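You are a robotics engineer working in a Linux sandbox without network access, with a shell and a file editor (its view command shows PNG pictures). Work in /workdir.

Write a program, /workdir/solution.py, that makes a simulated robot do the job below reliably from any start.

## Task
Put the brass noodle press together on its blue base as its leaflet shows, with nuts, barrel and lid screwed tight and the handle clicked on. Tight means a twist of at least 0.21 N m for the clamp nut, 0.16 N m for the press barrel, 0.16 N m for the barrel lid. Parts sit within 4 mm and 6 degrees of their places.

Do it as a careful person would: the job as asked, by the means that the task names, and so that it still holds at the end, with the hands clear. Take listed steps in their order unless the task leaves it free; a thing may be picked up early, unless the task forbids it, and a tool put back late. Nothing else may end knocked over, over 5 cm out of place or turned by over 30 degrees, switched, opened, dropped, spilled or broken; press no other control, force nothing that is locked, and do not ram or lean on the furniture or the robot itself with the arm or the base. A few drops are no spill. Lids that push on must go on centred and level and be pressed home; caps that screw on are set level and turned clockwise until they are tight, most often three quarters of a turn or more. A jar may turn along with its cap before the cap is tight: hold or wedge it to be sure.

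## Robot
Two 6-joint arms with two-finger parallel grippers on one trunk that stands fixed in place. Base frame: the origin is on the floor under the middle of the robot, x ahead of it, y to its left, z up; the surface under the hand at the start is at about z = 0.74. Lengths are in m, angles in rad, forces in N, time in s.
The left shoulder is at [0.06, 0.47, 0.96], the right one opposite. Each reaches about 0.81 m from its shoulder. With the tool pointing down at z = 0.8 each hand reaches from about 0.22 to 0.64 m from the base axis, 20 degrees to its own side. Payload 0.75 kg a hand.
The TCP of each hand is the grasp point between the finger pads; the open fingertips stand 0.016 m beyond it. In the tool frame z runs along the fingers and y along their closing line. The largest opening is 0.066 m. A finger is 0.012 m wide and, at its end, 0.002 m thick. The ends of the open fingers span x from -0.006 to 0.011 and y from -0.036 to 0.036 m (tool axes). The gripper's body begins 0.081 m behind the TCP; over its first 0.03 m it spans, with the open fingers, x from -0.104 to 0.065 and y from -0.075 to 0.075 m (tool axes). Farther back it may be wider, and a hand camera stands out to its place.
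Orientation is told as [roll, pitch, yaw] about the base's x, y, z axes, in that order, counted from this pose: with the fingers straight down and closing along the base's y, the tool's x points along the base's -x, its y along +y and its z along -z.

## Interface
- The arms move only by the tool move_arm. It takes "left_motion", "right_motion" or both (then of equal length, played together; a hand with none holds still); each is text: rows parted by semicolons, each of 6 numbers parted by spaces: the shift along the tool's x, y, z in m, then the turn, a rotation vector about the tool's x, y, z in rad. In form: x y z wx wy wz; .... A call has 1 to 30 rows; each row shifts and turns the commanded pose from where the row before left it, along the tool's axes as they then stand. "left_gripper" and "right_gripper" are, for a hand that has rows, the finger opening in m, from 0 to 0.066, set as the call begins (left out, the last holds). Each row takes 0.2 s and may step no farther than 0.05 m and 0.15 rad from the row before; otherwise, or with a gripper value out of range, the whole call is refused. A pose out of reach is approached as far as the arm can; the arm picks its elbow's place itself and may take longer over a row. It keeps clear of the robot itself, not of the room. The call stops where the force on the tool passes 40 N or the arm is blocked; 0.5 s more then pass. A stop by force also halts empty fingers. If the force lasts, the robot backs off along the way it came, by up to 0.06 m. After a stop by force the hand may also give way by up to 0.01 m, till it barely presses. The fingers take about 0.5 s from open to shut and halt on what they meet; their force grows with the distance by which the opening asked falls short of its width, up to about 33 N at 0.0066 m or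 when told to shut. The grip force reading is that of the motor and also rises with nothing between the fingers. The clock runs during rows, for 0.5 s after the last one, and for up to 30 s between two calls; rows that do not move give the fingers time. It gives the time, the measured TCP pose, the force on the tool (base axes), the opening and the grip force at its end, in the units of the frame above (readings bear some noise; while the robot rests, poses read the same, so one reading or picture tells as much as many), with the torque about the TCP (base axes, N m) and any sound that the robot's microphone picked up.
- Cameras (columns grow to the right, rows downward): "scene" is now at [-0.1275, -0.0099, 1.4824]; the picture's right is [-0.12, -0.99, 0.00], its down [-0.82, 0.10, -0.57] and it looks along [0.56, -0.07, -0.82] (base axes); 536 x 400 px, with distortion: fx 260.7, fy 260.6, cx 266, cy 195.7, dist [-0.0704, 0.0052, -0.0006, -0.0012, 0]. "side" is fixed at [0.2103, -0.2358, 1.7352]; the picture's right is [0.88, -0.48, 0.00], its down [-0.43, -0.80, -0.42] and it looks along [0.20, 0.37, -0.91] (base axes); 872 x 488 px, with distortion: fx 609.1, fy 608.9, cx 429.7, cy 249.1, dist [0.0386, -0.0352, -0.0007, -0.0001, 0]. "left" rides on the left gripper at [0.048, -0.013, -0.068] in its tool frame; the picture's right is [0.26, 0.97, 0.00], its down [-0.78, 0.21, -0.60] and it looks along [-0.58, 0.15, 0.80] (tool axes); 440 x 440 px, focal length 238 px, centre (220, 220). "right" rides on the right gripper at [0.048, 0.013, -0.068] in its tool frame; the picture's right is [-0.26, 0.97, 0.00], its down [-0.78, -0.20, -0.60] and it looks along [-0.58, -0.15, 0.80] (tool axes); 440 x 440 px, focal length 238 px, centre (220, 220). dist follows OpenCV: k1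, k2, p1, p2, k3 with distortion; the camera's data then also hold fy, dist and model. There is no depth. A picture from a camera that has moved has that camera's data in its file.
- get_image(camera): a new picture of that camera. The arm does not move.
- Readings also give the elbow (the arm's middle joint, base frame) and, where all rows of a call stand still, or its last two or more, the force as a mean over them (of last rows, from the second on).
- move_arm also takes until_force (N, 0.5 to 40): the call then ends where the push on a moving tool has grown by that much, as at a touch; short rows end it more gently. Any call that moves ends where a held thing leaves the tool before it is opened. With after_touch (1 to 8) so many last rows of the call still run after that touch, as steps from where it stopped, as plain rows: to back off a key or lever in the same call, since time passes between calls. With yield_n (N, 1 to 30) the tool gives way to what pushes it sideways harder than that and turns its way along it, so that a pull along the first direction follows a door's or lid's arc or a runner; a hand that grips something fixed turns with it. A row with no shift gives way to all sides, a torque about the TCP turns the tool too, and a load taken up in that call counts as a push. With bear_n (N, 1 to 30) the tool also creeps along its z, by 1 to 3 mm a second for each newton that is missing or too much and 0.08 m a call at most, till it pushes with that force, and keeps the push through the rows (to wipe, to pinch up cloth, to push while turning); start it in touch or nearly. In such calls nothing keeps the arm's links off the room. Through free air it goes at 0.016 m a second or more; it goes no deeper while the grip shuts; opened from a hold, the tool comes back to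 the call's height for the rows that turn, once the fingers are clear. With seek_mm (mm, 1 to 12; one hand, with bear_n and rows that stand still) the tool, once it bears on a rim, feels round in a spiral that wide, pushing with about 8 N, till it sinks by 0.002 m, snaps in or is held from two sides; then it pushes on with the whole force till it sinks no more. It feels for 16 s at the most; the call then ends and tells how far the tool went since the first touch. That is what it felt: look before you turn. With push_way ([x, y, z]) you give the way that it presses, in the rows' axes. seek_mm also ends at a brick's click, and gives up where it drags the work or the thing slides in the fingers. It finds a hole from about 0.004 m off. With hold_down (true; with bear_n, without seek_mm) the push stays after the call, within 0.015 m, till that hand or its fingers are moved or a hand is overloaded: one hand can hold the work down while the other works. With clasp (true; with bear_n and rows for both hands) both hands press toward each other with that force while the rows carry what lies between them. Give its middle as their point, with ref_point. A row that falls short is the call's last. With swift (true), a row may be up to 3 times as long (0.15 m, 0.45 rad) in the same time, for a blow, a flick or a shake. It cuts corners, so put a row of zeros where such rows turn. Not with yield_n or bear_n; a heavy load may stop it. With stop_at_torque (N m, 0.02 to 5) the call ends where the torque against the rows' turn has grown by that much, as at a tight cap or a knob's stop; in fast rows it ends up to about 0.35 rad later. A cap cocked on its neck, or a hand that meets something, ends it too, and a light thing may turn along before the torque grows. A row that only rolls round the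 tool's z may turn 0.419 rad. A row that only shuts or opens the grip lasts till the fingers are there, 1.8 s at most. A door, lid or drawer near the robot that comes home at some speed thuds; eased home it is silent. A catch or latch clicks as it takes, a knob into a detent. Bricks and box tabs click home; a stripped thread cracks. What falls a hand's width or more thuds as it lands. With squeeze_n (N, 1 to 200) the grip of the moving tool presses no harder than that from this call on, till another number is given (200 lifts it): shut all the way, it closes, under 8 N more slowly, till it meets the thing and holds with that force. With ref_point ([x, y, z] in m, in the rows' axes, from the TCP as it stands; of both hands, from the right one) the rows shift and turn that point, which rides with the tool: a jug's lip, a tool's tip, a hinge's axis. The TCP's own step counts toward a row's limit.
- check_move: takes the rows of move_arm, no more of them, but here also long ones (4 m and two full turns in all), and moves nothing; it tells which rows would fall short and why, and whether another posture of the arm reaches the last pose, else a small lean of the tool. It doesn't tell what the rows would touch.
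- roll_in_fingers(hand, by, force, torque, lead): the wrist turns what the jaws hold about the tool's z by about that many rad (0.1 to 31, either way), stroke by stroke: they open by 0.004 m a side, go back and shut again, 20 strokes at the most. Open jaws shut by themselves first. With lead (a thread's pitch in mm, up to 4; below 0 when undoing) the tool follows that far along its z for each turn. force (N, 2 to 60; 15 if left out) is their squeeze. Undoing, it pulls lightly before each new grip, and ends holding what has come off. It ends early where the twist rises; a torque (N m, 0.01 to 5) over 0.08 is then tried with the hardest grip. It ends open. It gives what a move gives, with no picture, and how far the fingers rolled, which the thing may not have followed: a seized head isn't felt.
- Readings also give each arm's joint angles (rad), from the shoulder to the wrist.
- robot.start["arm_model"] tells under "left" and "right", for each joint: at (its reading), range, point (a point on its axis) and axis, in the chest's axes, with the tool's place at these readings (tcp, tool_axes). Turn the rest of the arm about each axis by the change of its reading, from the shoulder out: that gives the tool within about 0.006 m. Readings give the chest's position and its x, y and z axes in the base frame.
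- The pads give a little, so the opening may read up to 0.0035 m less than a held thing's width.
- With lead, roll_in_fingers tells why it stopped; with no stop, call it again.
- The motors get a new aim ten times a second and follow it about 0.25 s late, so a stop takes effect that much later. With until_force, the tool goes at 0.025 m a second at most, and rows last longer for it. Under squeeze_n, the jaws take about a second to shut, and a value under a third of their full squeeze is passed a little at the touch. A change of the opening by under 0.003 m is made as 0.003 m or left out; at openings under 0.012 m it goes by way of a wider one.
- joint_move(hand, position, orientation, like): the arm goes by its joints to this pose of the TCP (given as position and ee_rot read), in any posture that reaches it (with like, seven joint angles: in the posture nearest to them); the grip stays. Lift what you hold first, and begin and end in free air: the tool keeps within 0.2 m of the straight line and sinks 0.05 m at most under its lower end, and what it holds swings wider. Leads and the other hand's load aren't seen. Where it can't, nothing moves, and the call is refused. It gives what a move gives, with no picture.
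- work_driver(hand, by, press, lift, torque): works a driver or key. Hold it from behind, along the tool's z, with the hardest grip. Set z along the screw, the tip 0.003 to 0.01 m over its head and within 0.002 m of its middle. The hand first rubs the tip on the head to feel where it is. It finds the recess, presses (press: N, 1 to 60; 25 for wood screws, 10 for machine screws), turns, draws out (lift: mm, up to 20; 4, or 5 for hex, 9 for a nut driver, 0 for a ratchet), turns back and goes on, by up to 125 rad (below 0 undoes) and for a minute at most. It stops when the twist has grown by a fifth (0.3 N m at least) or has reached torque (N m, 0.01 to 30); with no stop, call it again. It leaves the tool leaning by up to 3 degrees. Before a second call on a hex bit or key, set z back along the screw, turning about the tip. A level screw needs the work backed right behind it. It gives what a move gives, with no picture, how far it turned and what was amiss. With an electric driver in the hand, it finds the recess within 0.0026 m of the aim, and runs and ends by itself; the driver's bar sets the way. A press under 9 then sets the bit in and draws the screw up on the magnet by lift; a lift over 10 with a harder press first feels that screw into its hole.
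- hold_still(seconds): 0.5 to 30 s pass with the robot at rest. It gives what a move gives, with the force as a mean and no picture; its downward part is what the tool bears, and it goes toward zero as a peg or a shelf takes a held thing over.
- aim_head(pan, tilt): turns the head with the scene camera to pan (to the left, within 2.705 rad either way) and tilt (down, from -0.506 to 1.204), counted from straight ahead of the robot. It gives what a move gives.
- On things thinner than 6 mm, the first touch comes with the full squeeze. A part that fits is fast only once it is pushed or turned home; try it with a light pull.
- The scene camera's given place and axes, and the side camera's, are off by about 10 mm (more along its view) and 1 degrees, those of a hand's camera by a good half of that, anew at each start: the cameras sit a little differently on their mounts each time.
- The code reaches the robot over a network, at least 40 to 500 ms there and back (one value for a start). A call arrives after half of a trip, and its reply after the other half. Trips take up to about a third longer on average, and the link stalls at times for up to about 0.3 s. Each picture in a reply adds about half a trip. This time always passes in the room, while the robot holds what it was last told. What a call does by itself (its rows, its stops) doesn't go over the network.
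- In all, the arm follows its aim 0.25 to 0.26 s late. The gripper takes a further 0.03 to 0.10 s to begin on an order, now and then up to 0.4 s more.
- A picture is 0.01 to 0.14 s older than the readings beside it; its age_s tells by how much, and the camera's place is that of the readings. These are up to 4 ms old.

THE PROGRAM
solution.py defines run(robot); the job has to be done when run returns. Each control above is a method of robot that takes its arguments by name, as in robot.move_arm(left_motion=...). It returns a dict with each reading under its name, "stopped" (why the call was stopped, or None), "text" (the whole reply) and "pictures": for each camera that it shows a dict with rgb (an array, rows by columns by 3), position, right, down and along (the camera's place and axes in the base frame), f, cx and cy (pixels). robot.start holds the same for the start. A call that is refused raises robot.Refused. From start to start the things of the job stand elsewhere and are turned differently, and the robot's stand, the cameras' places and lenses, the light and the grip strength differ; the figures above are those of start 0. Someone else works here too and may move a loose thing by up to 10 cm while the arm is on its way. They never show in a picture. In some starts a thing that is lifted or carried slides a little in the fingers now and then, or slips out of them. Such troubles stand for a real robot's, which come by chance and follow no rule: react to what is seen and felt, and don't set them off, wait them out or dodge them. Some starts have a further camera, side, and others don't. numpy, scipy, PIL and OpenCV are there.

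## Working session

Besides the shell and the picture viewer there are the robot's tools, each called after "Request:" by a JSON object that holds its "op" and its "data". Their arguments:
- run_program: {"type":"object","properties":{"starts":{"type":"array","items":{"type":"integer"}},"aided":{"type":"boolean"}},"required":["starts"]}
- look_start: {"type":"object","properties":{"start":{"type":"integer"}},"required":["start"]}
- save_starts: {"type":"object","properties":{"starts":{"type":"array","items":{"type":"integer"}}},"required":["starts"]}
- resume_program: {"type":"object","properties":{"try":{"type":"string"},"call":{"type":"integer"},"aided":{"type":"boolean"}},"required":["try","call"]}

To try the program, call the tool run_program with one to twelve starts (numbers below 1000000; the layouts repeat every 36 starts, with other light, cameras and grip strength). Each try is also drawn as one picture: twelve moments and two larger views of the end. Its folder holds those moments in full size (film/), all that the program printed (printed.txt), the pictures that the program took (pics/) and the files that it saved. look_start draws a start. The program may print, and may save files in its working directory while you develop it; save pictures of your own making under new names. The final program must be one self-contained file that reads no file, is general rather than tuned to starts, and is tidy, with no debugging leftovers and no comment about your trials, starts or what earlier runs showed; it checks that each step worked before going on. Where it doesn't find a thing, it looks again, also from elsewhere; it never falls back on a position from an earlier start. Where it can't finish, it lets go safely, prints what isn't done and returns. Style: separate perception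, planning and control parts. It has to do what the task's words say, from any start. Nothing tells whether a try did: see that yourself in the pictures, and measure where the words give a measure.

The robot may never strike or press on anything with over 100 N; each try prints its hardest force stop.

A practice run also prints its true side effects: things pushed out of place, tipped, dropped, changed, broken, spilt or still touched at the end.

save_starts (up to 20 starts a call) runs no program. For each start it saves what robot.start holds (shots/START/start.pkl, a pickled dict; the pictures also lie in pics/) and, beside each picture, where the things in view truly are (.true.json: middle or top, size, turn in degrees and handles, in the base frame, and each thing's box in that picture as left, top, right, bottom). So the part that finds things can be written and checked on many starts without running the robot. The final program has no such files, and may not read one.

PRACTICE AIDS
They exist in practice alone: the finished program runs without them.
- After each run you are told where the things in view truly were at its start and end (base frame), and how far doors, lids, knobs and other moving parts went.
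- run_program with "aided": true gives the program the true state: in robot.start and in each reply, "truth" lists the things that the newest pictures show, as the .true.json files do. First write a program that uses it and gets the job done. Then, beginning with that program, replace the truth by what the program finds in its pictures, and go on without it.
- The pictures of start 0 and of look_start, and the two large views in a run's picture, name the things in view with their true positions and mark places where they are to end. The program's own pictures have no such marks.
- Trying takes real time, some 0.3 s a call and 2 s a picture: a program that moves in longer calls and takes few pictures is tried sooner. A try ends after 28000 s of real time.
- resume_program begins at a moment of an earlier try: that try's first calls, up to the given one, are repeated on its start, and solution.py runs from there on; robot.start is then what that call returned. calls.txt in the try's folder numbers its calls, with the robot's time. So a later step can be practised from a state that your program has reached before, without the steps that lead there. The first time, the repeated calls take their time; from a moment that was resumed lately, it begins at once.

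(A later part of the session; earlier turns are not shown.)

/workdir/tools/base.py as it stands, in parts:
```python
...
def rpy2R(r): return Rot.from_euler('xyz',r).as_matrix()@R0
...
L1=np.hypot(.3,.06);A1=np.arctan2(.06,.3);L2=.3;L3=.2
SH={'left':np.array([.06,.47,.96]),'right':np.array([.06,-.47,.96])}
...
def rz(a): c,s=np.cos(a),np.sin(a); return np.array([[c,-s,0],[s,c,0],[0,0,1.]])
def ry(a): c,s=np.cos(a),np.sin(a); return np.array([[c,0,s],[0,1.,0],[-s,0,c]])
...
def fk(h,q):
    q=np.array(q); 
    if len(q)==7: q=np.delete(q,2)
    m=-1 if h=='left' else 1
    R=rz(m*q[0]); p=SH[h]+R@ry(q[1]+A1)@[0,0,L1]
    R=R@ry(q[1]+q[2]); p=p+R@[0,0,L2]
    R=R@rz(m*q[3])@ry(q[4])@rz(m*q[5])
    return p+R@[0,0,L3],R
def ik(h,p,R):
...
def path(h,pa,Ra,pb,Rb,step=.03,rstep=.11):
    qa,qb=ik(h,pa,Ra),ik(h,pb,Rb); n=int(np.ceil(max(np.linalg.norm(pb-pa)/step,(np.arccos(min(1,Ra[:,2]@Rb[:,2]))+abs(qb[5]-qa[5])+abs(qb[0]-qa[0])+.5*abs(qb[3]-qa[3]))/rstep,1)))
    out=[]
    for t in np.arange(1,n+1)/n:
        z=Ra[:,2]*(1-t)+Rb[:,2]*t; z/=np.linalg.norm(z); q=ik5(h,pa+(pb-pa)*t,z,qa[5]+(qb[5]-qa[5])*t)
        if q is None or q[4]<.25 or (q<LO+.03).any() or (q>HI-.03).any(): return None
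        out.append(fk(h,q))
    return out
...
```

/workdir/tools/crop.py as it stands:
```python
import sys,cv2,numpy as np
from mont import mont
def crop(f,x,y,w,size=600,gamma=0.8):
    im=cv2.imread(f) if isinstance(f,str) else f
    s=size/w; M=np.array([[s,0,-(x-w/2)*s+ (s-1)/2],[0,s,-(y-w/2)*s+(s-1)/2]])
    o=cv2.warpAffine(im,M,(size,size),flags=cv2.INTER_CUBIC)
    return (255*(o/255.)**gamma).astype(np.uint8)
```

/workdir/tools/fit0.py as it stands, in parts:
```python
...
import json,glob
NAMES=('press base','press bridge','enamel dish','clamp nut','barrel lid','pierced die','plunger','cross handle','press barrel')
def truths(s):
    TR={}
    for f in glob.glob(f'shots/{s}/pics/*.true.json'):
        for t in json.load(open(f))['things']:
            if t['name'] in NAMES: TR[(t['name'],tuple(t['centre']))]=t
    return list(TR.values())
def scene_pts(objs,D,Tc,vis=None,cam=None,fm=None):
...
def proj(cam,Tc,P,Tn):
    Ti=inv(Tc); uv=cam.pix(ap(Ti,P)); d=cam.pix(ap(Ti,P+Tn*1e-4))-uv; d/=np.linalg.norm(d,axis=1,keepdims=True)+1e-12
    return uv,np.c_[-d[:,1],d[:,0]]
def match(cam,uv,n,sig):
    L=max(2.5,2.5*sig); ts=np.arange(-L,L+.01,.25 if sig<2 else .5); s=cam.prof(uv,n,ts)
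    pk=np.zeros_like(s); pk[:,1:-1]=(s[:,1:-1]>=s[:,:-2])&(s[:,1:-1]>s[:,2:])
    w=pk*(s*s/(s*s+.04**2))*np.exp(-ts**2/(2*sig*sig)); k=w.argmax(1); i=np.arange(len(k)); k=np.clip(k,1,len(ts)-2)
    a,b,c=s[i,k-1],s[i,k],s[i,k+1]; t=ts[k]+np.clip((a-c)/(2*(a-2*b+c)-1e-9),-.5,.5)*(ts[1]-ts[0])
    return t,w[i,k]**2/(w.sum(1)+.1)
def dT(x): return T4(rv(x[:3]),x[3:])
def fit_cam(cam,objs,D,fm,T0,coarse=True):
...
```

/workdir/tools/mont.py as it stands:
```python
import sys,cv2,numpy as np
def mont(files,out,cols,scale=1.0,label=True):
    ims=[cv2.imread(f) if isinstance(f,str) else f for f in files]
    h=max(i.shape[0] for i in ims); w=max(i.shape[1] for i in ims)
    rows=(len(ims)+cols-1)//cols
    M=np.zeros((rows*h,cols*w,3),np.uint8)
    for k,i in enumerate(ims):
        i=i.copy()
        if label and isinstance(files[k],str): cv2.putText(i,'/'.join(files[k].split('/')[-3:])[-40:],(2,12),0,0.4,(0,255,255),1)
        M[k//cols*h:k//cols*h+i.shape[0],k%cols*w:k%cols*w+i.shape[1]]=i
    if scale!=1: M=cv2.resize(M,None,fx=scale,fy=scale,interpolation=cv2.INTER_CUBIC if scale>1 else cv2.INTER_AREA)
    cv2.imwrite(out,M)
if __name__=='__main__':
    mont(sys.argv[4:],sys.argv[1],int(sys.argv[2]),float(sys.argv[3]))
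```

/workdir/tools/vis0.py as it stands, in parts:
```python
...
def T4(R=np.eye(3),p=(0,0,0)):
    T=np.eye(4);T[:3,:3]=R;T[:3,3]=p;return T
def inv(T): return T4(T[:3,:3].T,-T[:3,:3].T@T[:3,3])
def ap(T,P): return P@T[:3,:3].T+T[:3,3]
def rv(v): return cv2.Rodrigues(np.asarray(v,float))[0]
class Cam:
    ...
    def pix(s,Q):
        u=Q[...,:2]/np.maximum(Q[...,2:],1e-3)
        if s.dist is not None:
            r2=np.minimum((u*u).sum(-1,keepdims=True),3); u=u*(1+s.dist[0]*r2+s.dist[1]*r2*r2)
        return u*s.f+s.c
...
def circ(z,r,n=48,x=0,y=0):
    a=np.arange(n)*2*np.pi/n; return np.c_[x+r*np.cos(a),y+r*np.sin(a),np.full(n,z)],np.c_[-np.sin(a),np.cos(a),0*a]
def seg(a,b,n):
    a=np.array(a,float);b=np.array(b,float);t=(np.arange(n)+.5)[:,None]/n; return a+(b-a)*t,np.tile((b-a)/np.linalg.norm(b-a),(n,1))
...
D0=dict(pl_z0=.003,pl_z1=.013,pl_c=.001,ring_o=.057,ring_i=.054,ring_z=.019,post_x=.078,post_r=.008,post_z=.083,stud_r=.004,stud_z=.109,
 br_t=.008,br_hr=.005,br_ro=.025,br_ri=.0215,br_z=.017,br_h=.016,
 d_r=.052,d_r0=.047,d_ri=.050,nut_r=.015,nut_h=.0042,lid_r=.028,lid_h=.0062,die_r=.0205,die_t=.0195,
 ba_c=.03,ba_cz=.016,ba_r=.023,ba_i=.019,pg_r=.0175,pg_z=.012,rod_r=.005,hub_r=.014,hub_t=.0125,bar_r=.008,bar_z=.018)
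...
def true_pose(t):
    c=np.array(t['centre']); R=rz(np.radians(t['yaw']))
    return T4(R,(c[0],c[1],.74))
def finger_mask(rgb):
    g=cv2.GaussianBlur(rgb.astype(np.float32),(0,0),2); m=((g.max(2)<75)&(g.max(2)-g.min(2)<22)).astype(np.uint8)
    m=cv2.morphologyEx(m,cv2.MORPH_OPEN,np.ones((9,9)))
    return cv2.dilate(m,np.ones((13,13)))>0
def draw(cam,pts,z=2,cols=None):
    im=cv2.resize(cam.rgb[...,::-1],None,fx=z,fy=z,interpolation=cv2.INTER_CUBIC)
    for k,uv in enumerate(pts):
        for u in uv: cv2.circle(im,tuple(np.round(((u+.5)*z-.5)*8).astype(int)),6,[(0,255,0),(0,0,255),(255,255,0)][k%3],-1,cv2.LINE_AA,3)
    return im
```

```bash
cd /workdir; cat > tools/cal2.py <<'E'
import sys; sys.path.insert(0,'tools')
from fit0 import *
from scipy.optimize import least_squares
def grav(q):
    a=np.sin(q[1]+A1)*L1; b=np.sin(q[1]+q[2])*L2
    z=(ry(q[1]+q[2])@rz(q[3])@ry(q[4]))[:,2]
    ax=(ry(q[1]+q[2])@rz(q[3]))[:,1]; fa=ry(q[1]+q[2])[:,2]
    t=np.cross(z,[0,0,-1.])
    return a,b,z[0]*L3,t@fa,t@ax
def mk(x,v,use):
    h=v['h']; q=ik(h,v['p'],v['R']); a,b,c,t3,t4=grav(q)
    Tm=inv(T4(v['R'],v['p']))@v['T0']
    d=x[:6].copy(); d[1]+=x[17]*(a+.6*b+.3*c); d[2]+=x[18]*(b+.5*c); d[3]+=x[19]*t3; d[4]+=x[20]*t4
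    p,R=fk(h,q+d); Rb=rv([x[9],x[10],0]); p=Rb@(p-SH[h])+SH[h]+x[6:9]; R=Rb@R
    return T4(R,p+R@x[21:24])@Tm@dT(x[11:17])
def res(x,V,sg,raw=False):
    r=[]
    for v in V:
        E=inv(v['Tc'])@mk(x,v,0); e=np.r_[cv2.Rodrigues(E[:3,:3])[0].ravel(),E[:3,3]]
        r.append(e if raw else v['W']@e)
    return np.array(r) if raw else np.r_[np.concatenate(r),x/sg]
if __name__=='__main__':
  for name,sg in(('joints+mount',np.r_[[.1]*6,[1e-6]*3,[1e-6]*2,[.015]*3,[.005]*3,[1e-6]*4,[1e-6]*3]),('+flex',np.r_[[.1]*6,[1e-6]*3,[1e-6]*2,[.015]*3,[.005]*3,[.1]*4,[1e-6]*3]),('+base pos',np.r_[[.1]*6,[.03]*3,[1e-6]*2,[.015]*3,[.005]*3,[.1]*4,[1e-6]*3]),('all',np.r_[[.1]*6,[.03]*3,[.05]*2,[.015]*3,[.005]*3,[.1]*4,[1e-6]*3])):
   print(name)
   for s in(2,6,20):
    VV=pickle.load(open(f'v/V{s}.pkl','rb'))
    for h in('left','right'):
        V=[v for v in VV if v['h']==h and v['sc']>.46]
        for v in V:
            v['T0']=Cam(v['pic']).T; C=np.linalg.inv(v['H'])*9+np.diag([.002**2]*3+[.0007**2]*3); v['W']=np.linalg.cholesky(np.linalg.inv(C)).T
        o=least_squares(res,np.zeros(24),args=(V,sg),loss='soft_l1',x_scale=sg); x=o.x; e=res(x,V,sg,True)
        print(s,h[0],'c %.0f'%o.cost,'med',np.degrees(np.median(np.linalg.norm(e[:,:3],axis=1))).round(2),(np.median(np.linalg.norm(e[:,3:],axis=1))*1e3).round(1),'dq',np.degrees(x[:6]).round(1),'b',(x[6:9]*1e3).round(),np.degrees(x[9:11]).round(1),'m',np.degrees(x[11:14]).round(1),(x[14:17]*1e3).round(1),'g',x[17:21].round(3))
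E
OMP_NUM_THREADS=1 python3 tools/cal2.py
```

```text
joints+mount
2 l c 33 med 0.48 2.8 dq [-1.   0.5 -0.5  2.1  0.9  2.4] b [ 0. -0.  0.] [-0.  0.] m [-0.   0.4  0.1] [ 4.7  1.8 -6.3] g [-0. -0.  0.  0.]
2 r c 51 med 0.43 2.7 dq [-0.3  0.8 -0.6  0.1  1.3 -5.4] b [0. 0. 0.] [0. 0.] m [0.6 0.4 0.1] [ 2.9 -0.3 14.8] g [-0. -0. -0.  0.]
6 l c 55 med 0.32 2.6 dq [ 0.6 -0.9  1.1  0.1 -2.1 -0.1] b [-0.  0.  0.] [-0.  0.] m [-0.5  0.3  0.2] [ 2.9  7.6 -3.1] g [ 0. -0.  0. -0.]
6 r c 33 med 0.33 1.9 dq [-0.5  0.7 -1.1  0.4  2.   1.8] b [0. 0. 0.] [0. 0.] m [ 0.4 -0.   0.2] [-3.  10.9 -1.9] g [-0. -0.  0. -0.]
20 l c 34 med 0.23 1.9 dq [ 0.5  0.7 -0.6 -1.6  0.1  2.2] b [ 0. -0.  0.] [-0.  0.] m [-0.5 -0.2 -0.2] [-1.6  4.5 -2.5] g [-0.  0. -0.  0.]
20 r c 41 med 0.31 1.8 dq [ 0.4 -0.4  0.4  0.2 -1.4  0. ] b [-0. -0. -0.] [0. 0.] m [0.5 0.4 0.2] [ 4.5 -4.4 11.1] g [ 0. -0.  0. -0.]
+flex
2 l c 28 med 0.48 2.4 dq [-1.   1.  -0.2  2.1  0.9  2.4] b [0. 0. 0.] [-0.  0.] m [-0.1  0.4  0.1] [ 4.9  2.2 -7.2] g [-0.021 -0.017 -0.002 -0.003]
2 r c 48 med 0.39 2.6 dq [-0.3  1.4 -0.9  0.1  1.4 -5.3] b [0. 0. 0.] [0. 0.] m [0.5 0.4 0.1] [ 2.9 -0.2 13.7] g [-0.019  0.006 -0.005 -0.002]
6 l c 39 med 0.3 2.0 dq [ 0.6 -2.1  1.1  0.  -2.  -0.1] b [-0.  0. -0.] [-0.  0.] m [-0.4  0.4  0.3] [ 2.5  6.4 -1.3] g [0.043 0.007 0.01  0.003]
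6 r c 28 med 0.31 2.0 dq [-0.4  1.5 -1.1  0.4  2.   1.8] b [ 0. -0.  0.] [0. 0.] m [ 0.3 -0.   0.1] [-2.9 11.  -3.4] g [-0.022 -0.015  0.001  0.   ]
20 l c 26 med 0.26 1.5 dq [ 0.5  1.5 -1.2 -1.6  0.1  2.1] b [ 0. -0.  0.] [ 0. -0.] m [-0.6 -0.2 -0.2] [-1.5  4.7 -3.2] g [-0.027  0.032 -0.012 -0.006]
20 r c 39 med 0.31 1.8 dq [ 0.4 -0.7  0.1  0.2 -1.4  0. ] b [-0. -0. -0.] [0. 0.] m [0.5 0.4 0.2] [ 4.5 -4.5 11.5] g [ 0.013  0.016  0.009 -0.001]
+base pos
2 l c 19 med 0.31 1.7 dq [-0.4 -0.4  0.7  2.   0.8  2.9] b [6. 1. 1.] [-0.  0.] m [0.  0.3 0.1] [ 5.   0.7 -4.8] g [ 0.008 -0.018  0.004  0.001]
2 r c 35 med 0.31 1.7 dq [ 0.1  0.5  0.2  0.2  1.1 -5. ] b [ 7. -1.  4.] [0. 0.] m [0.4 0.4 0.1] [ 4.6 -3.3 16.1] g [-0.001 -0.01   0.005  0.004]
6 l c 18 med 0.24 1.2 dq [ 0.2  0.  -0.3  0.  -2.  -0.5] b [-7.  1.  1.] [-0.  0.] m [-0.4  0.4  0.2] [ 2.9  8.1 -3.4] g [0.004 0.014 0.002 0.001]
6 r c 15 med 0.22 1.5 dq [ 0.   1.  -0.3  0.5  1.4  2.2] b [ 6. -2.  7.] [0. 0.] m [ 0.3 -0.1  0.1] [-1.9  8.9  0.4] g [-0.016 -0.007  0.008  0.007]
20 l c 23 med 0.25 1.4 dq [ 0.6  0.3 -0.5 -1.6 -0.   2.3] b [ 2. -2.  1.] [ 0. -0.] m [-0.6 -0.2 -0.2] [-1.6  3.2 -1.4] g [-0.006  0.036 -0.006 -0.003]
20 r c 32 med 0.28 1.8 dq [-0.1  0.5 -0.7  0.2 -1.1 -0.5] b [-6.  0. -1.] [0. 0.] m [0.5 0.4 0.2] [ 4.4 -3.7 10.1] g [-0.009 -0.002 -0.003  0.002]
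all
2 l c 13 med 0.24 1.4 dq [-0.5 -1.   0.8  1.8  0.9  2.9] b [6. 0. 1.] [-0.   0.6] m [-0.   0.4  0.1] [ 4.8  0.6 -4.6] g [ 0.011 -0.02   0.002  0.004]
2 r c 31 med 0.27 1.4 dq [ 0.1 -0.3  0.7  0.1  1.2 -5. ] b [7. 0. 4.] [-0.5  0.7] m [0.2 0.3 0. ] [ 4.8 -3.4 15.5] g [-0.001 -0.035  0.003  0.004]
6 l c 14 med 0.24 1.3 dq [ 0.2 -0.5 -0.3 -0.2 -2.  -0.5] b [-7.  0.  0.] [0.1 0.6] m [-0.5  0.4  0.2] [ 2.9  8.4 -3.9] g [ 0.003  0.014 -0.002 -0.   ]
6 r c 12 med 0.26 1.3 dq [-0.   1.3 -0.8  0.3  1.3  2.3] b [ 5. -2.  7.] [0.4 0.1] m [ 0.4 -0.1  0. ] [-1.6  9.   0.8] g [-0.015  0.018  0.01   0.005]
20 l c 23 med 0.26 1.4 dq [ 0.6  0.1 -0.3 -1.6  0.   2.2] b [ 3. -2.  0.] [0.2 0.1] m [-0.6 -0.2 -0.2] [-1.6  3.3 -1.5] g [-0.005  0.026 -0.008 -0.002]
20 r c 24 med 0.24 1.2 dq [-0.1 -0.6  0.  -0.2 -1.1 -0.5] b [-6.  1. -1.] [-0.3  0.9] m [0.4 0.4 0.1] [ 4.5 -3.9  9.9] g [ 0.    -0.034 -0.008  0.004]
```

```bash
cd /workdir; python3 - <<'E'
import sys; sys.path.insert(0,'tools')
from crop import *
import pickle
ims=[]
for s,h in((6,'left'),(20,'right')):
    V=[v for v in pickle.load(open(f'v/V{s}.pkl','rb')) if v['h']==h]
    for k in(0,5,10):
        v=V[k]; print(v['w']); ims.append(crop(v['pic']['rgb'][...,::-1].copy(),220,220,440,620,0.55))
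mont(ims,'v/m.png',3)
E
```

```text
0.0661
0.03
0.0
0.066
0.03
0.0
```

View /workdir/v/m.png

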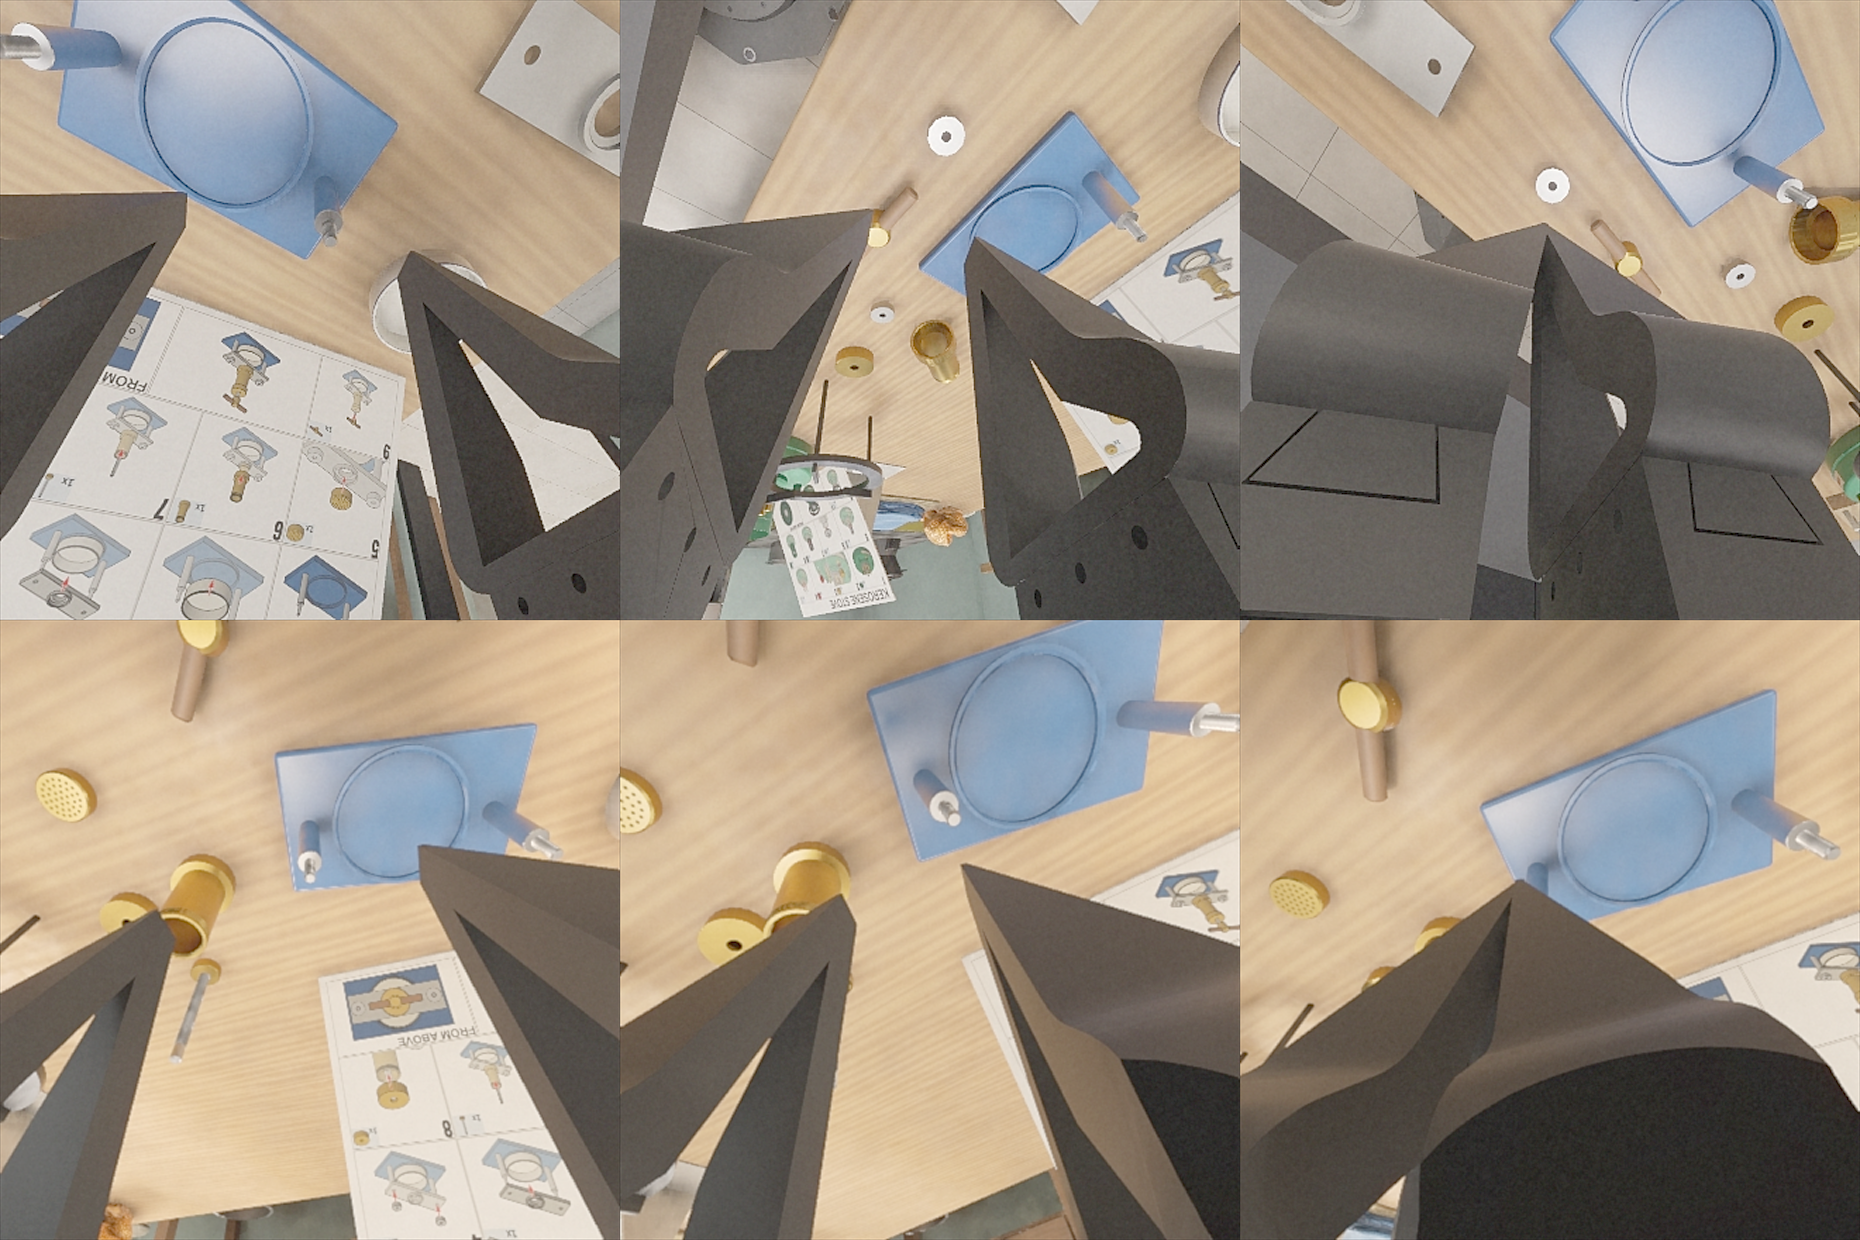

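```bash
cd /workdir; cat > tools/fing.py <<'E'
import sys; sys.path.insert(0,'tools')
from fit0 import *
from scipy.optimize import least_squares
def nominal(h):
    s=pickle.load(open('shots/0/start.pkl','rb')); return inv(T4(rpy2R(s[h+'_ee_rot']),s[h+'_position']))@Cam(s['pictures'][h]).T
def flines(F,w,n=14):
    # far tip corner, near tip corner, outer corner, slopes
    xa,xb,y0,th,ka,kay,kc,kcy=F; E=[]
    for s in(-1,1):
        y=w/2+y0
        E+=[seg((xa,s*y,.015),(xa+ka*.045,s*(y+kay*.045),.016-.046),n),seg((xa+.001,s*y,.016),(xb-.001,s*y,.016),5),seg((xb+kc*.001,s*(y+th+kcy*.001),.015),(xb+kc*.035,s*(y+th+kcy*.035),.016-.035),n)]
    return np.vstack([e[0] for e in E]),np.vstack([e[1] for e in E])
if __name__=='__main__':
    np.set_printoptions(precision=5)
    for h in('left','right'):
        Ts=[inv(T4(rpy2R(s[h+'_ee_rot']),s[h+'_position']))@Cam(s['pictures'][h]).T for s in (pickle.load(open(f'shots/{k}/start.pkl','rb')) for k in range(36))]
        print(h,np.mean(Ts,0),np.std(Ts,0).max())
    V=[v for v in pickle.load(open('v/V6.pkl','rb')) if v['h']=='left']
    Tm=nominal('left')@dT(np.r_[np.radians([-.5,.4,.2]),.0029,.0084,-.0039]); cam=Cam(V[0]['pic'])
    obs={.066:[[(185,226),(0,537)],[(186,194),(185,226)],[(180,193),(0,195)],[(398,279),(446,565)],[(412,252),(398,279)],[(416,252),(619,365)]],
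         .03:[[(246,240),(102,590)],None,[(246,209),(52,228)],[(344,262),(366,570)],[(355,238),(344,262)],[(359,240),(510,338)]]}
    def r(x):
        out=[]
        for w,ls in obs.items():
            P,_=flines(x[:8],w,5); uv=cam.pix(ap(inv(Tm@dT(x[8:])),P)).reshape(6,5,2)
            for u,l in zip(uv,ls):
                if l is None: continue
                d=u[-1]-u[0]; n=np.array([-d[1],d[0]])/np.linalg.norm(d); out+=list((np.array(l)/1.409-u[0])@n)
        return np.r_[out,x[8:11]/.003,x[11:]/.002,(x[1]-x[0]-.012)/.002,(x[3]-.002)/.001]
    o=least_squares(r,[-.006,.006,0,.002,0,0,.3,.3,0,0,0,0,0,0],x_scale=.01); print(o.x,o.fun.round(1))
E
python3 tools/fing.py
```

```text
left [[ 0.25566 -0.77567 -0.57704  0.0475 ]
 [ 0.96676  0.20515  0.15257 -0.01249]
 [ 0.00004 -0.59687  0.80234 -0.06793]
 [ 0.       0.       0.       1.     ]] 0.0012279167035939254
right [[-0.25613 -0.77563 -0.57687  0.04758]
 [ 0.96664 -0.20565 -0.15269  0.01259]
 [-0.0002  -0.59674  0.80243 -0.06786]
 [ 0.       0.       0.       1.     ]] 0.0011694354022072264
[-0.0025   0.00732  0.00018  0.00177 -0.3818   0.10684  0.1465   0.58657  0.00192 -0.00162 -0.00889 -0.00047 -0.001    0.00113] [-0.7  1.1  0.6  1.1 -0.7  1.1 -0.4  0.9  0.8  0.6 -1.1 -1.5  0.6 -0.6  0.2  0.9 -0.5 -0.2  0.6 -0.6  0.9  4.   0.6 -0.5 -3.  -0.2 -0.5  0.6 -1.1 -0.2]
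```

```bash
cd /workdir; cat > tools/fing2.py <<'E'
import sys; sys.path.insert(0,'tools')
from fing import *
import scipy.sparse as sp
F=np.array([-.004,.007,0,.002,-.38,.1,.15,.58])
G=[]
for k in range(36):
    s=pickle.load(open(f'shots/{k}/start.pkl','rb'))
    for h in('left','right'): G.append(dict(k=k,h=h,pics=[(Cam(s['pictures'][h]),s[h+'_width'])],prior=(np.zeros(6),np.r_[[.007]*3,[.005]*3])))
PR={(2,'left'):([0,.4,.1],[4.8,.6,-4.6]),(2,'right'):([.2,.3,0],[4.8,-3.4,15.5]),(6,'left'):([-.5,.4,.2],[2.9,8.4,-3.9]),(6,'right'):([.4,-.1,0],[-1.6,9,.8]),(20,'left'):([-.6,-.2,-.2],[-1.6,3.3,-1.5]),(20,'right'):([.4,.4,.1],[4.5,-3.9,9.9])}
for g in G:
    if (g['k'],g['h']) in PR:
        g['pics']+=[(Cam(v['pic']),v['w']) for v in pickle.load(open(f'v/V{g["k"]}.pkl','rb')) if v['h']==g['h'] and v['w']>.025][:9]
        a,b=PR[g['k'],g['h']]; g['prior']=(np.r_[np.radians(a),np.array(b)/1e3],np.r_[[.002]*3,[.002]*3])
NM={h:nominal(h) for h in('left','right')}
ax=np.arange(-.018,.0181,.001); grid=np.stack(np.meshgrid(ax,ax,ax[::2]),-1).reshape(-1,3)
for g in G:
    cam,w=g['pics'][0]; P,Tn=flines(F,w); Q=ap(inv(NM[g['h']]),P); uv,n=proj(cam,NM[g['h']],P,Tn)
    im=cv2.GaussianBlur(cam.rgb.astype(np.float32).max(2),(0,0),1.5); L=np.log(im+15)
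    U=cam.pix(Q[None]-grid[:,None]).astype(np.float32)
    ctr=np.vstack([np.tile(uv[i:i+33].mean(0),(33,1)) for i in(0,33)]); n*=np.sign(((uv-ctr)*n).sum(1))[:,None]
    a=cv2.remap(L,(U+3*n).astype(np.float32),None,1,borderMode=1); b=cv2.remap(L,(U-3*n).astype(np.float32),None,1,borderMode=1)
    sc=(np.clip(a-b,0,.6)*(b<np.log(100))).sum(1); g['x']=np.r_[0,0,0,grid[sc.argmax()]]; g['sc']=sc.max()
for it,sig in enumerate([5,4,3,3,2,2,1.5,1.5,1,1,1]):
    N=8+6*len(G); H=np.zeros((N,N)); b=np.zeros(N); tot=[]
    for i,g in enumerate(G):
        idx=np.r_[0:8,8+6*i:14+6*i]; ws=[]
        for cam,w in g['pics']:
            def f(x): return cam.pix(ap(inv(NM[g['h']]@dT(x[8:])),flines(x[:8],w)[0]))
            x=np.r_[F,g['x']]; uv,n=proj(cam,NM[g['h']]@dT(g['x']),*flines(F,w)); t,wt=match(cam,uv,n,sig); wt*=(uv>3).all(1)&(uv<436).all(1)
            J=np.array([((f(x+np.eye(14)[k]*1e-6)-uv)*n).sum(1)/1e-6 for k in range(14)]).T; wt2=wt/sig**2/max(1,len(g['pics'])/3)
            H[np.ix_(idx,idx)]+=J.T@(J*wt2[:,None]); b[idx]+=J.T@(wt2*t); tot.append(np.c_[t,wt]); ws.append(wt.mean())
        g['w']=np.mean(ws); m,s=g['prior']; H[idx[8:],idx[8:]]+=1/s**2; b[idx[8:]]+=(m-g['x'])/s**2
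    H[:8,:8]+=np.eye(8)/.01**2*np.r_[1,1,1,1,[1e-4]*4]
    d=np.linalg.solve(H,b); F=F+d[:8]
    for i,g in enumerate(G): g['x']=g['x']+d[8+6*i:14+6*i]
    tot=np.vstack(tot); print(sig,F.round(5).tolist(),np.sqrt((tot[:,0]**2*tot[:,1]).sum()/tot[:,1].sum()).round(2),tot[:,1].mean().round(2))
X=np.array([g['x'] for g in G]); print('mean',X.mean(0),'sd',X.std(0),'max',abs(X).max(0)); print(np.array([g['w'] for g in G]).round(2))
for h in NM: print(h,np.mean([NM[h][:3,:3]@g['x'][3:] for g in G if g['h']==h],0))
for g in G:
    if len(g['pics'])>1: print(g['k'],g['h'],np.degrees(g['x'][:3]).round(2),(g['x'][3:]*1e3).round(1),PR[g['k'],g['h']])
ims=[]
for g in [G[12],G[41],G[5]]:
  for cam,w in (g['pics'][0],min(g['pics'],key=lambda p:p[1])):
    cam.rgb=(255*(cam.rgb/255.)**.6).astype(np.uint8); ims.append(draw(cam,[cam.pix(ap(inv(NM[g['h']]@dT(g['x'])),flines(F,w)[0]))],1))
mont(ims,'v/m.png',3)
E
OMP_NUM_THREADS=1 python3 tools/fing2.py
```

```text
5 [-0.00111, 0.00842, 0.00012, 0.00343, -0.36796, 0.10178, 0.20849, 0.41369] 1.53 0.6
4 [-0.00101, 0.00836, 4e-05, 0.00373, -0.37028, 0.10336, 0.20556, 0.42162] 0.59 0.7
3 [-0.00095, 0.00841, -0.0, 0.00374, -0.37214, 0.10429, 0.20514, 0.42246] 0.49 0.75
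3 [-0.00095, 0.0084, -1e-05, 0.00379, -0.37191, 0.10426, 0.2054, 0.42167] 0.43 0.75
2 [-0.0009, 0.00851, -4e-05, 0.00357, -0.37091, 0.10365, 0.20539, 0.4211] 0.4 0.8
2 [-0.00089, 0.00852, -4e-05, 0.00357, -0.37079, 0.10358, 0.20521, 0.42133] 0.34 0.8
1.5 [-0.00088, 0.0086, -4e-05, 0.00335, -0.36893, 0.10257, 0.20522, 0.42104] 0.31 0.81
1.5 [-0.00088, 0.0086, -4e-05, 0.00334, -0.36885, 0.10255, 0.20539, 0.42049] 0.28 0.82
1 [-0.0009, 0.00868, -2e-05, 0.00303, -0.36547, 0.1008, 0.20614, 0.4178] 0.25 0.82
1 [-0.0009, 0.00869, -2e-05, 0.003, -0.36481, 0.10048, 0.20655, 0.41666] 0.22 0.83
1 [-0.0009, 0.00869, -2e-05, 0.003, -0.36467, 0.1004, 0.20656, 0.41657] 0.21 0.84
mean [ 0.0004 -0.     -0.0006 -0.0002 -0.      0.0016] sd [0.0042 0.0043 0.0067 0.0034 0.0036 0.0066] max [0.0098 0.0138 0.0211 0.0077 0.0076 0.0152]
[0.86 0.78 0.84 0.86 0.87 0.77 0.89 0.83 0.86 0.86 0.86 0.86 0.86 0.85 0.86 0.84 0.88 0.83 0.81 0.77 0.84 0.85 0.87 0.85 0.87 0.77 0.86 0.82 0.85 0.83 0.85 0.85 0.86 0.83 0.89 0.88 0.88 0.79 0.86
 0.83 0.84 0.82 0.88 0.79 0.86 0.82 0.82 0.83 0.87 0.86 0.88 0.85 0.84 0.83 0.77 0.85 0.67 0.82 0.88 0.8  0.85 0.61 0.87 0.87 0.87 0.67 0.85 0.86 0.86 0.82 0.87 0.83]
left [-0.0004  0.0003  0.0004]
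right [-0.0013 -0.0009  0.0022]
2 left [0.01 0.42 0.04] [ 4.6  0.9 -5.3] ([0, 0.4, 0.1], [4.8, 0.6, -4.6])
2 right [0.25 0.2  0.63] [ 4.1 -3.8 15.2] ([0.2, 0.3, 0], [4.8, -3.4, 15.5])
6 left [-0.5   0.43  0.08] [ 2.4  6.6 -4.5] ([-0.5, 0.4, 0.2], [2.9, 8.4, -3.9])
6 right [ 0.32 -0.03 -0.25] [-2.6  6.5 -3. ] ([0.4, -0.1, 0], [-1.6, 9, 0.8])
20 left [-0.55 -0.14 -0.5 ] [-1.9  3.7 -1.8] ([-0.6, -0.2, -0.2], [-1.6, 3.3, -1.5])
20 right [0.41 0.36 0.15] [ 4.3 -4.8 10.1] ([0.4, 0.4, 0.1], [4.5, -3.9, 9.9])
```

View /workdir/v/m.png

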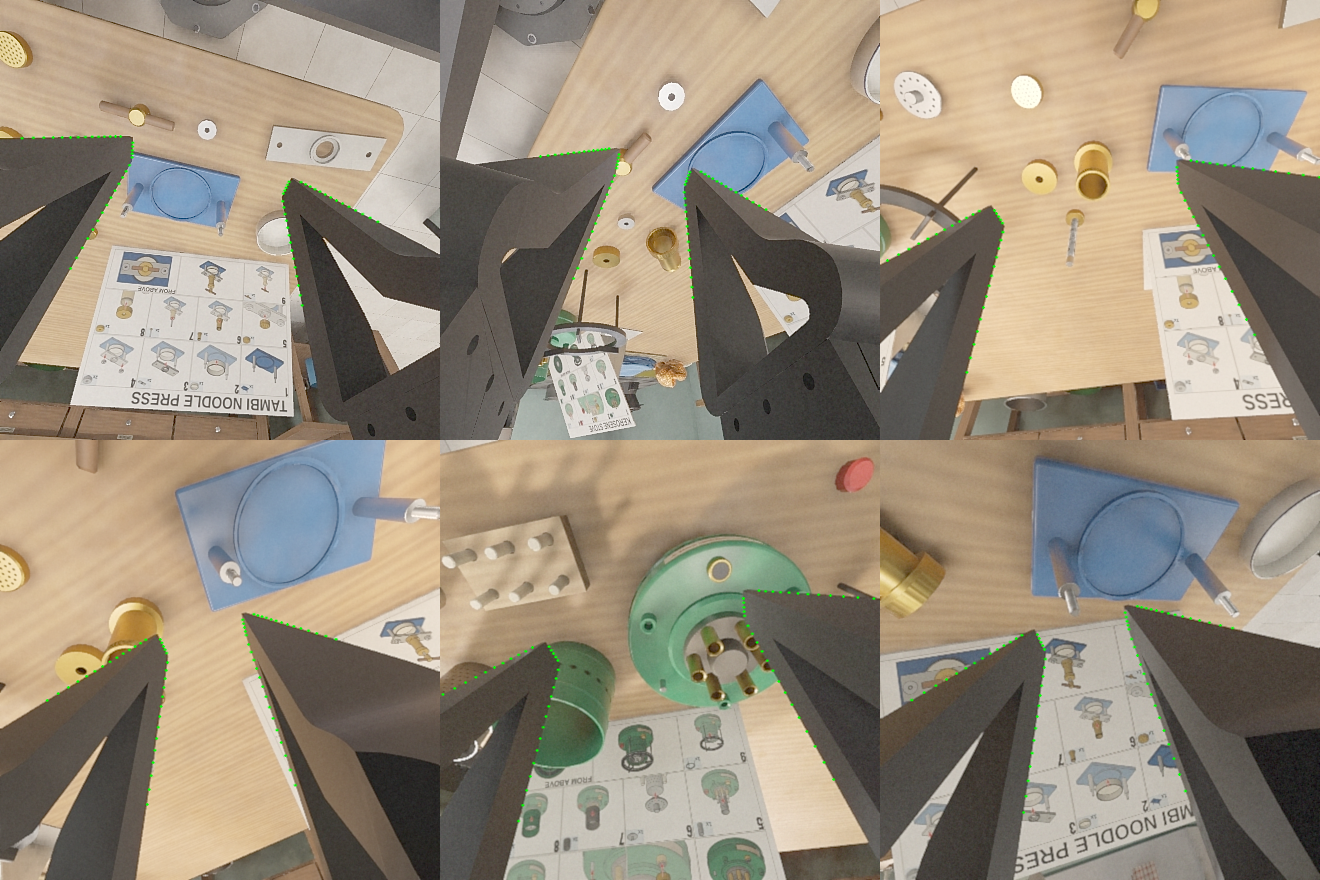

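```bash
cd /workdir; cat > tools/dims.py <<'E'
import sys; sys.path.insert(0,'tools')
from fit0 import *
D=dict(D0); D.update(pl_z0=.003,pl_z1=.014,ring_z=.018,br_t=.01,ba_cz=.015,stud_z=.108,bar_z=.019,rod_r=.0055,d_r0=.05); K=list(D)
PIC=[];OBJ={}
for s in(2,6,20):
    OBJ[s]=[(t['name'],true_pose(t)) for t in truths(s) if t['tilt']<10]
    for v in pickle.load(open(f'v/V{s}.pkl','rb')):
        if v['sc']>.5 and v['w']>.045: PIC.append([s,v['pic'],v['Tc']])
for i,(h,pic,Tc,last) in enumerate(pickle.load(open('v/V.pkl','rb'))):
    if i in(0,1,4,5,6,7,8,10,13,15): PIC+=[[2,pic,Tc]]*1
PIC=PIC[::2]+PIC[-9::2]
print(len(PIC))
CAM=[Cam(p[1]) for p in PIC]; FM=[finger_mask(c.rgb) for c in CAM]
OI={s:len(K)+30*i for i,s in enumerate(OBJ)}; N=len(K)+90; xo=np.zeros(N)
for sig in(2.5,2,1.5,1.5,1,1,1):
    H=np.zeros((N,N));b=np.zeros(N)
    for p,cam,fm in zip(PIC,CAM,FM):
        s=p[0]; objs=OBJ[s]; r=fit_cam(cam,objs,D,fm,p[2],False); Tc=p[2]=r[0]
        P,Tn,vis,ids=scene_pts(objs,D,Tc,None,cam,fm); uv,n=proj(cam,Tc,P,Tn); t,w=match(cam,uv,n,sig); Ti=inv(Tc)
        d=lambda P2,T2=Ti:((cam.pix(ap(T2,P2))-uv)*n).sum(1)/1e-6
        Jc=np.array([d(P,inv(Tc@dT(np.eye(6)[k]*1e-6))) for k in range(6)]).T
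        J=np.zeros((len(P),N))
        for j,k in enumerate(K): J[:,j]=d(scene_pts(objs,{**D,k:D[k]+1e-6},Tc,vis)[0])
        ctr=np.array([T[:3,3] for _,T in objs])[ids]
        for a,dv in enumerate((np.array([1,0,0]),np.array([0,1,0]),np.cross([0,0,1],P-ctr))): J[np.arange(len(P)),OI[s]+3*ids+a]=d(P+1e-6*dv)
        W=w[:,None]; A=np.linalg.inv(Jc.T@(Jc*W)+np.eye(6)); B_=J.T@(Jc*W)
        H+=J.T@(J*W)-B_@A@B_.T; b+=J.T@(w*t)-B_@A@(Jc.T@(w*t))
    pr=np.r_[[1/.002**2]*len(K),np.tile([1/.0001**2,1/.0001**2,1/.002**2],30)]
    dx=np.linalg.solve(H+np.diag(pr),b-pr*xo); xo[len(K):]+=dx[len(K):]
    for j,k in enumerate(K): D[k]+=dx[j]
    for s in OBJ:
        for i,(n,T) in enumerate(OBJ[s]):
            e=dx[OI[s]+3*i:][:3]; T[:2,3]+=e[:2]; T[:3,:3]=rz(e[2])@T[:3,:3]
print({k:round(v*1e3,2) for k,v in D.items()})
pickle.dump((D,OBJ,PIC),open('v/dims.pkl','wb'))
E
time OMP_NUM_THREADS=1 python3 tools/dims.py
```

```text
54
{'pl_z0': np.float64(6.25), 'pl_z1': np.float64(15.42), 'pl_c': np.float64(0.49), 'ring_o': np.float64(55.46), 'ring_i': np.float64(54.72), 'ring_z': np.float64(19.52), 'post_x': np.float64(78.11), 'post_r': np.float64(8.15), 'post_z': np.float64(84.62), 'stud_r': np.float64(3.73), 'stud_z': np.float64(109.16), 'br_t': np.float64(9.29), 'br_hr': np.float64(4.44), 'br_ro': np.float64(23.48), 'br_ri': np.float64(22.67), 'br_z': np.float64(14.02), 'br_h': np.float64(14.73), 'd_r': np.float64(52.14), 'd_r0': np.float64(51.3), 'd_ri': np.float64(52.14), 'nut_r': np.float64(14.71), 'nut_h': np.float64(3.78), 'lid_r': np.float64(27.85), 'lid_h': np.float64(5.97), 'die_r': np.float64(20.12), 'die_t': np.float64(19.03), 'ba_c': np.float64(29.57), 'ba_cz': np.float64(18.88), 'ba_r': np.float64(21.94), 'ba_i': np.float64(18.21), 'pg_r': np.float64(16.67), 'pg_z':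 np.float64(13.28), 'rod_r': np.float64(5.48), 'hub_r': np.float64(13.73), 'hub_t': np.float64(11.05), 'bar_r': np.float64(7.43), 'bar_z': np.float64(20.23)}
real	1m7.495s
user	1m6.333s
sys	0m0.450s
```

```bash
cd /workdir; cat > tools/rz.py <<'E'
import sys; sys.path.insert(0,'tools')
from fit0 import *
D,OBJ,PIC=pickle.load(open('v/dims.pkl','rb'))
CAM=[Cam(p[1]) for p in PIC]; FM=[finger_mask(c.rgb) for c in CAM]
def rzmap(name,r0,r1,z0,z1,x=0,maxd=.27):
    rs=np.linspace(r0,r1,81)*1e-3; zs=np.linspace(z1,z0,81)*1e-3; acc=np.zeros((81,81)); cnt=0
    a=np.arange(40)*np.pi/20
    for p,cam,fm in zip(PIC,CAM,FM):
        for n,T in OBJ[p[0]]:
            if n!=name: continue
            d=np.linalg.norm(ap(T,np.array([x,0,zs.mean()]))-p[2][:3,3])
            if d>maxd: continue
            P,Tn=circ(zs.mean(),rs.mean(),40,x); uv,nn=proj(cam,p[2],ap(T,P),Tn@T[:3,:3].T)
            ok=(uv>10).all(1)&(uv<430).all(1); ok[ok]=~fm[uv[ok,1].astype(int),uv[ok,0].astype(int)]
            if ok.sum()<25: continue
            P=np.stack(np.broadcast_arrays(x+rs[None,:,None]*np.cos(a[ok]),rs[None,:,None]*np.sin(a[ok]),zs[:,None,None]),-1).reshape(81*81,-1,3)
            U=cam.pix(ap(inv(p[2])@T,P)).astype(np.float32)
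            g=np.linalg.norm(cv2.remap(cam.gx,U,None,2)*nn[ok,:1]+cv2.remap(cam.gy,U,None,2)*nn[ok,1:],axis=2)
            acc+=np.sqrt(g).mean(1).reshape(81,81)/d**3; cnt+=1
    im=cv2.applyColorMap(cv2.resize((255*(acc-acc.min())/(np.ptp(acc)+1e-9)).astype(np.uint8),(405,405),interpolation=2),cv2.COLORMAP_TURBO)
    from scipy.ndimage import maximum_filter
    pk=[(round(rs[j]*1e3,1),round(zs[i]*1e3,1),round(acc[i,j]/acc.max(),2)) for i,j in zip(*np.nonzero((acc==maximum_filter(acc,5))&(acc>.6*acc.max())))]
    print(name,cnt,[tuple(map(float,p)) for p in sorted(pk,key=lambda p:-p[2])[:7]])
    cv2.putText(im,f'{name} r{r0}-{r1} z{z0}-{z1}',(3,14),0,.5,(255,255,255)); return im
ims=[rzmap('press base',48,60,11,23),rzmap('press base',0,12,74,114,.078),rzmap('press bridge',10,30,0,20),rzmap('enamel dish',40,56,-2,32),rzmap('clamp nut',0,18,-1,17),rzmap('barrel lid',0,32,-2,22),rzmap('pierced die',14,24,-2,18),rzmap('press barrel',14,34,-2,28,maxd=.35),rzmap('press barrel',14,26,80,100,maxd=.35),rzmap('plunger',0,20,-2,18),rzmap('cross handle',6,18,-2,32),rzmap('press bridge',0,8,4,14,.078)]
mont(ims,'v/m.png',4)
E
time OMP_NUM_THREADS=1 python3 tools/rz.py
```

```text
press base 9 [(52.8, 17.8, 1.0), (54.6, 19.6, 0.94), (56.7, 15.0, 0.93), (55.2, 14.6, 0.89), (53.1, 20.9, 0.86), (55.2, 23.0, 0.83), (58.2, 22.8, 0.81)]
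press base 13 [(8.4, 84.5, 1.0), (3.0, 109.5, 0.99), (3.9, 107.5, 0.83), (0.0, 104.5, 0.79), (3.6, 85.5, 0.77), (0.0, 113.0, 0.76), (4.2, 98.5, 0.75)]
press bridge 2 [(21.2, 15.2, 1.0), (14.8, 9.2, 0.94), (22.8, 14.2, 0.92), (22.2, 16.5, 0.88), (19.2, 18.5, 0.74), (20.5, 17.8, 0.74), (16.0, 12.8, 0.73)]
enamel dish 0 []
clamp nut 6 [(3.8, 15.2, 1.0), (14.8, 15.0, 0.77)]
barrel lid 2 [(6.0, 19.0, 1.0), (0.0, 21.4, 0.9), (0.0, 16.0, 0.88), (0.0, 2.5, 0.83)]
pierced die 2 [(18.8, 16.0, 1.0), (20.4, 14.8, 0.96), (16.5, 14.2, 0.81), (17.4, 15.0, 0.79), (14.8, 12.8, 0.77), (15.5, 13.5, 0.76), (14.6, 10.5, 0.71)]
press barrel 4 [(29.8, 18.6, 1.0), (22.2, 20.1, 0.8), (29.5, -0.1, 0.76)]
press barrel 6 [(18.2, 93.8, 1.0), (23.0, 87.8, 0.6)]
plunger 0 []
cross handle 5 [(11.0, 28.2, 1.0), (14.1, 25.2, 0.81)]
press bridge 3 [(4.4, 9.1, 1.0), (0.5, 10.9, 0.78), (0.1, 7.2, 0.74)]
real	0m4.745s
user	0m4.187s
sys	0m0.609s
```

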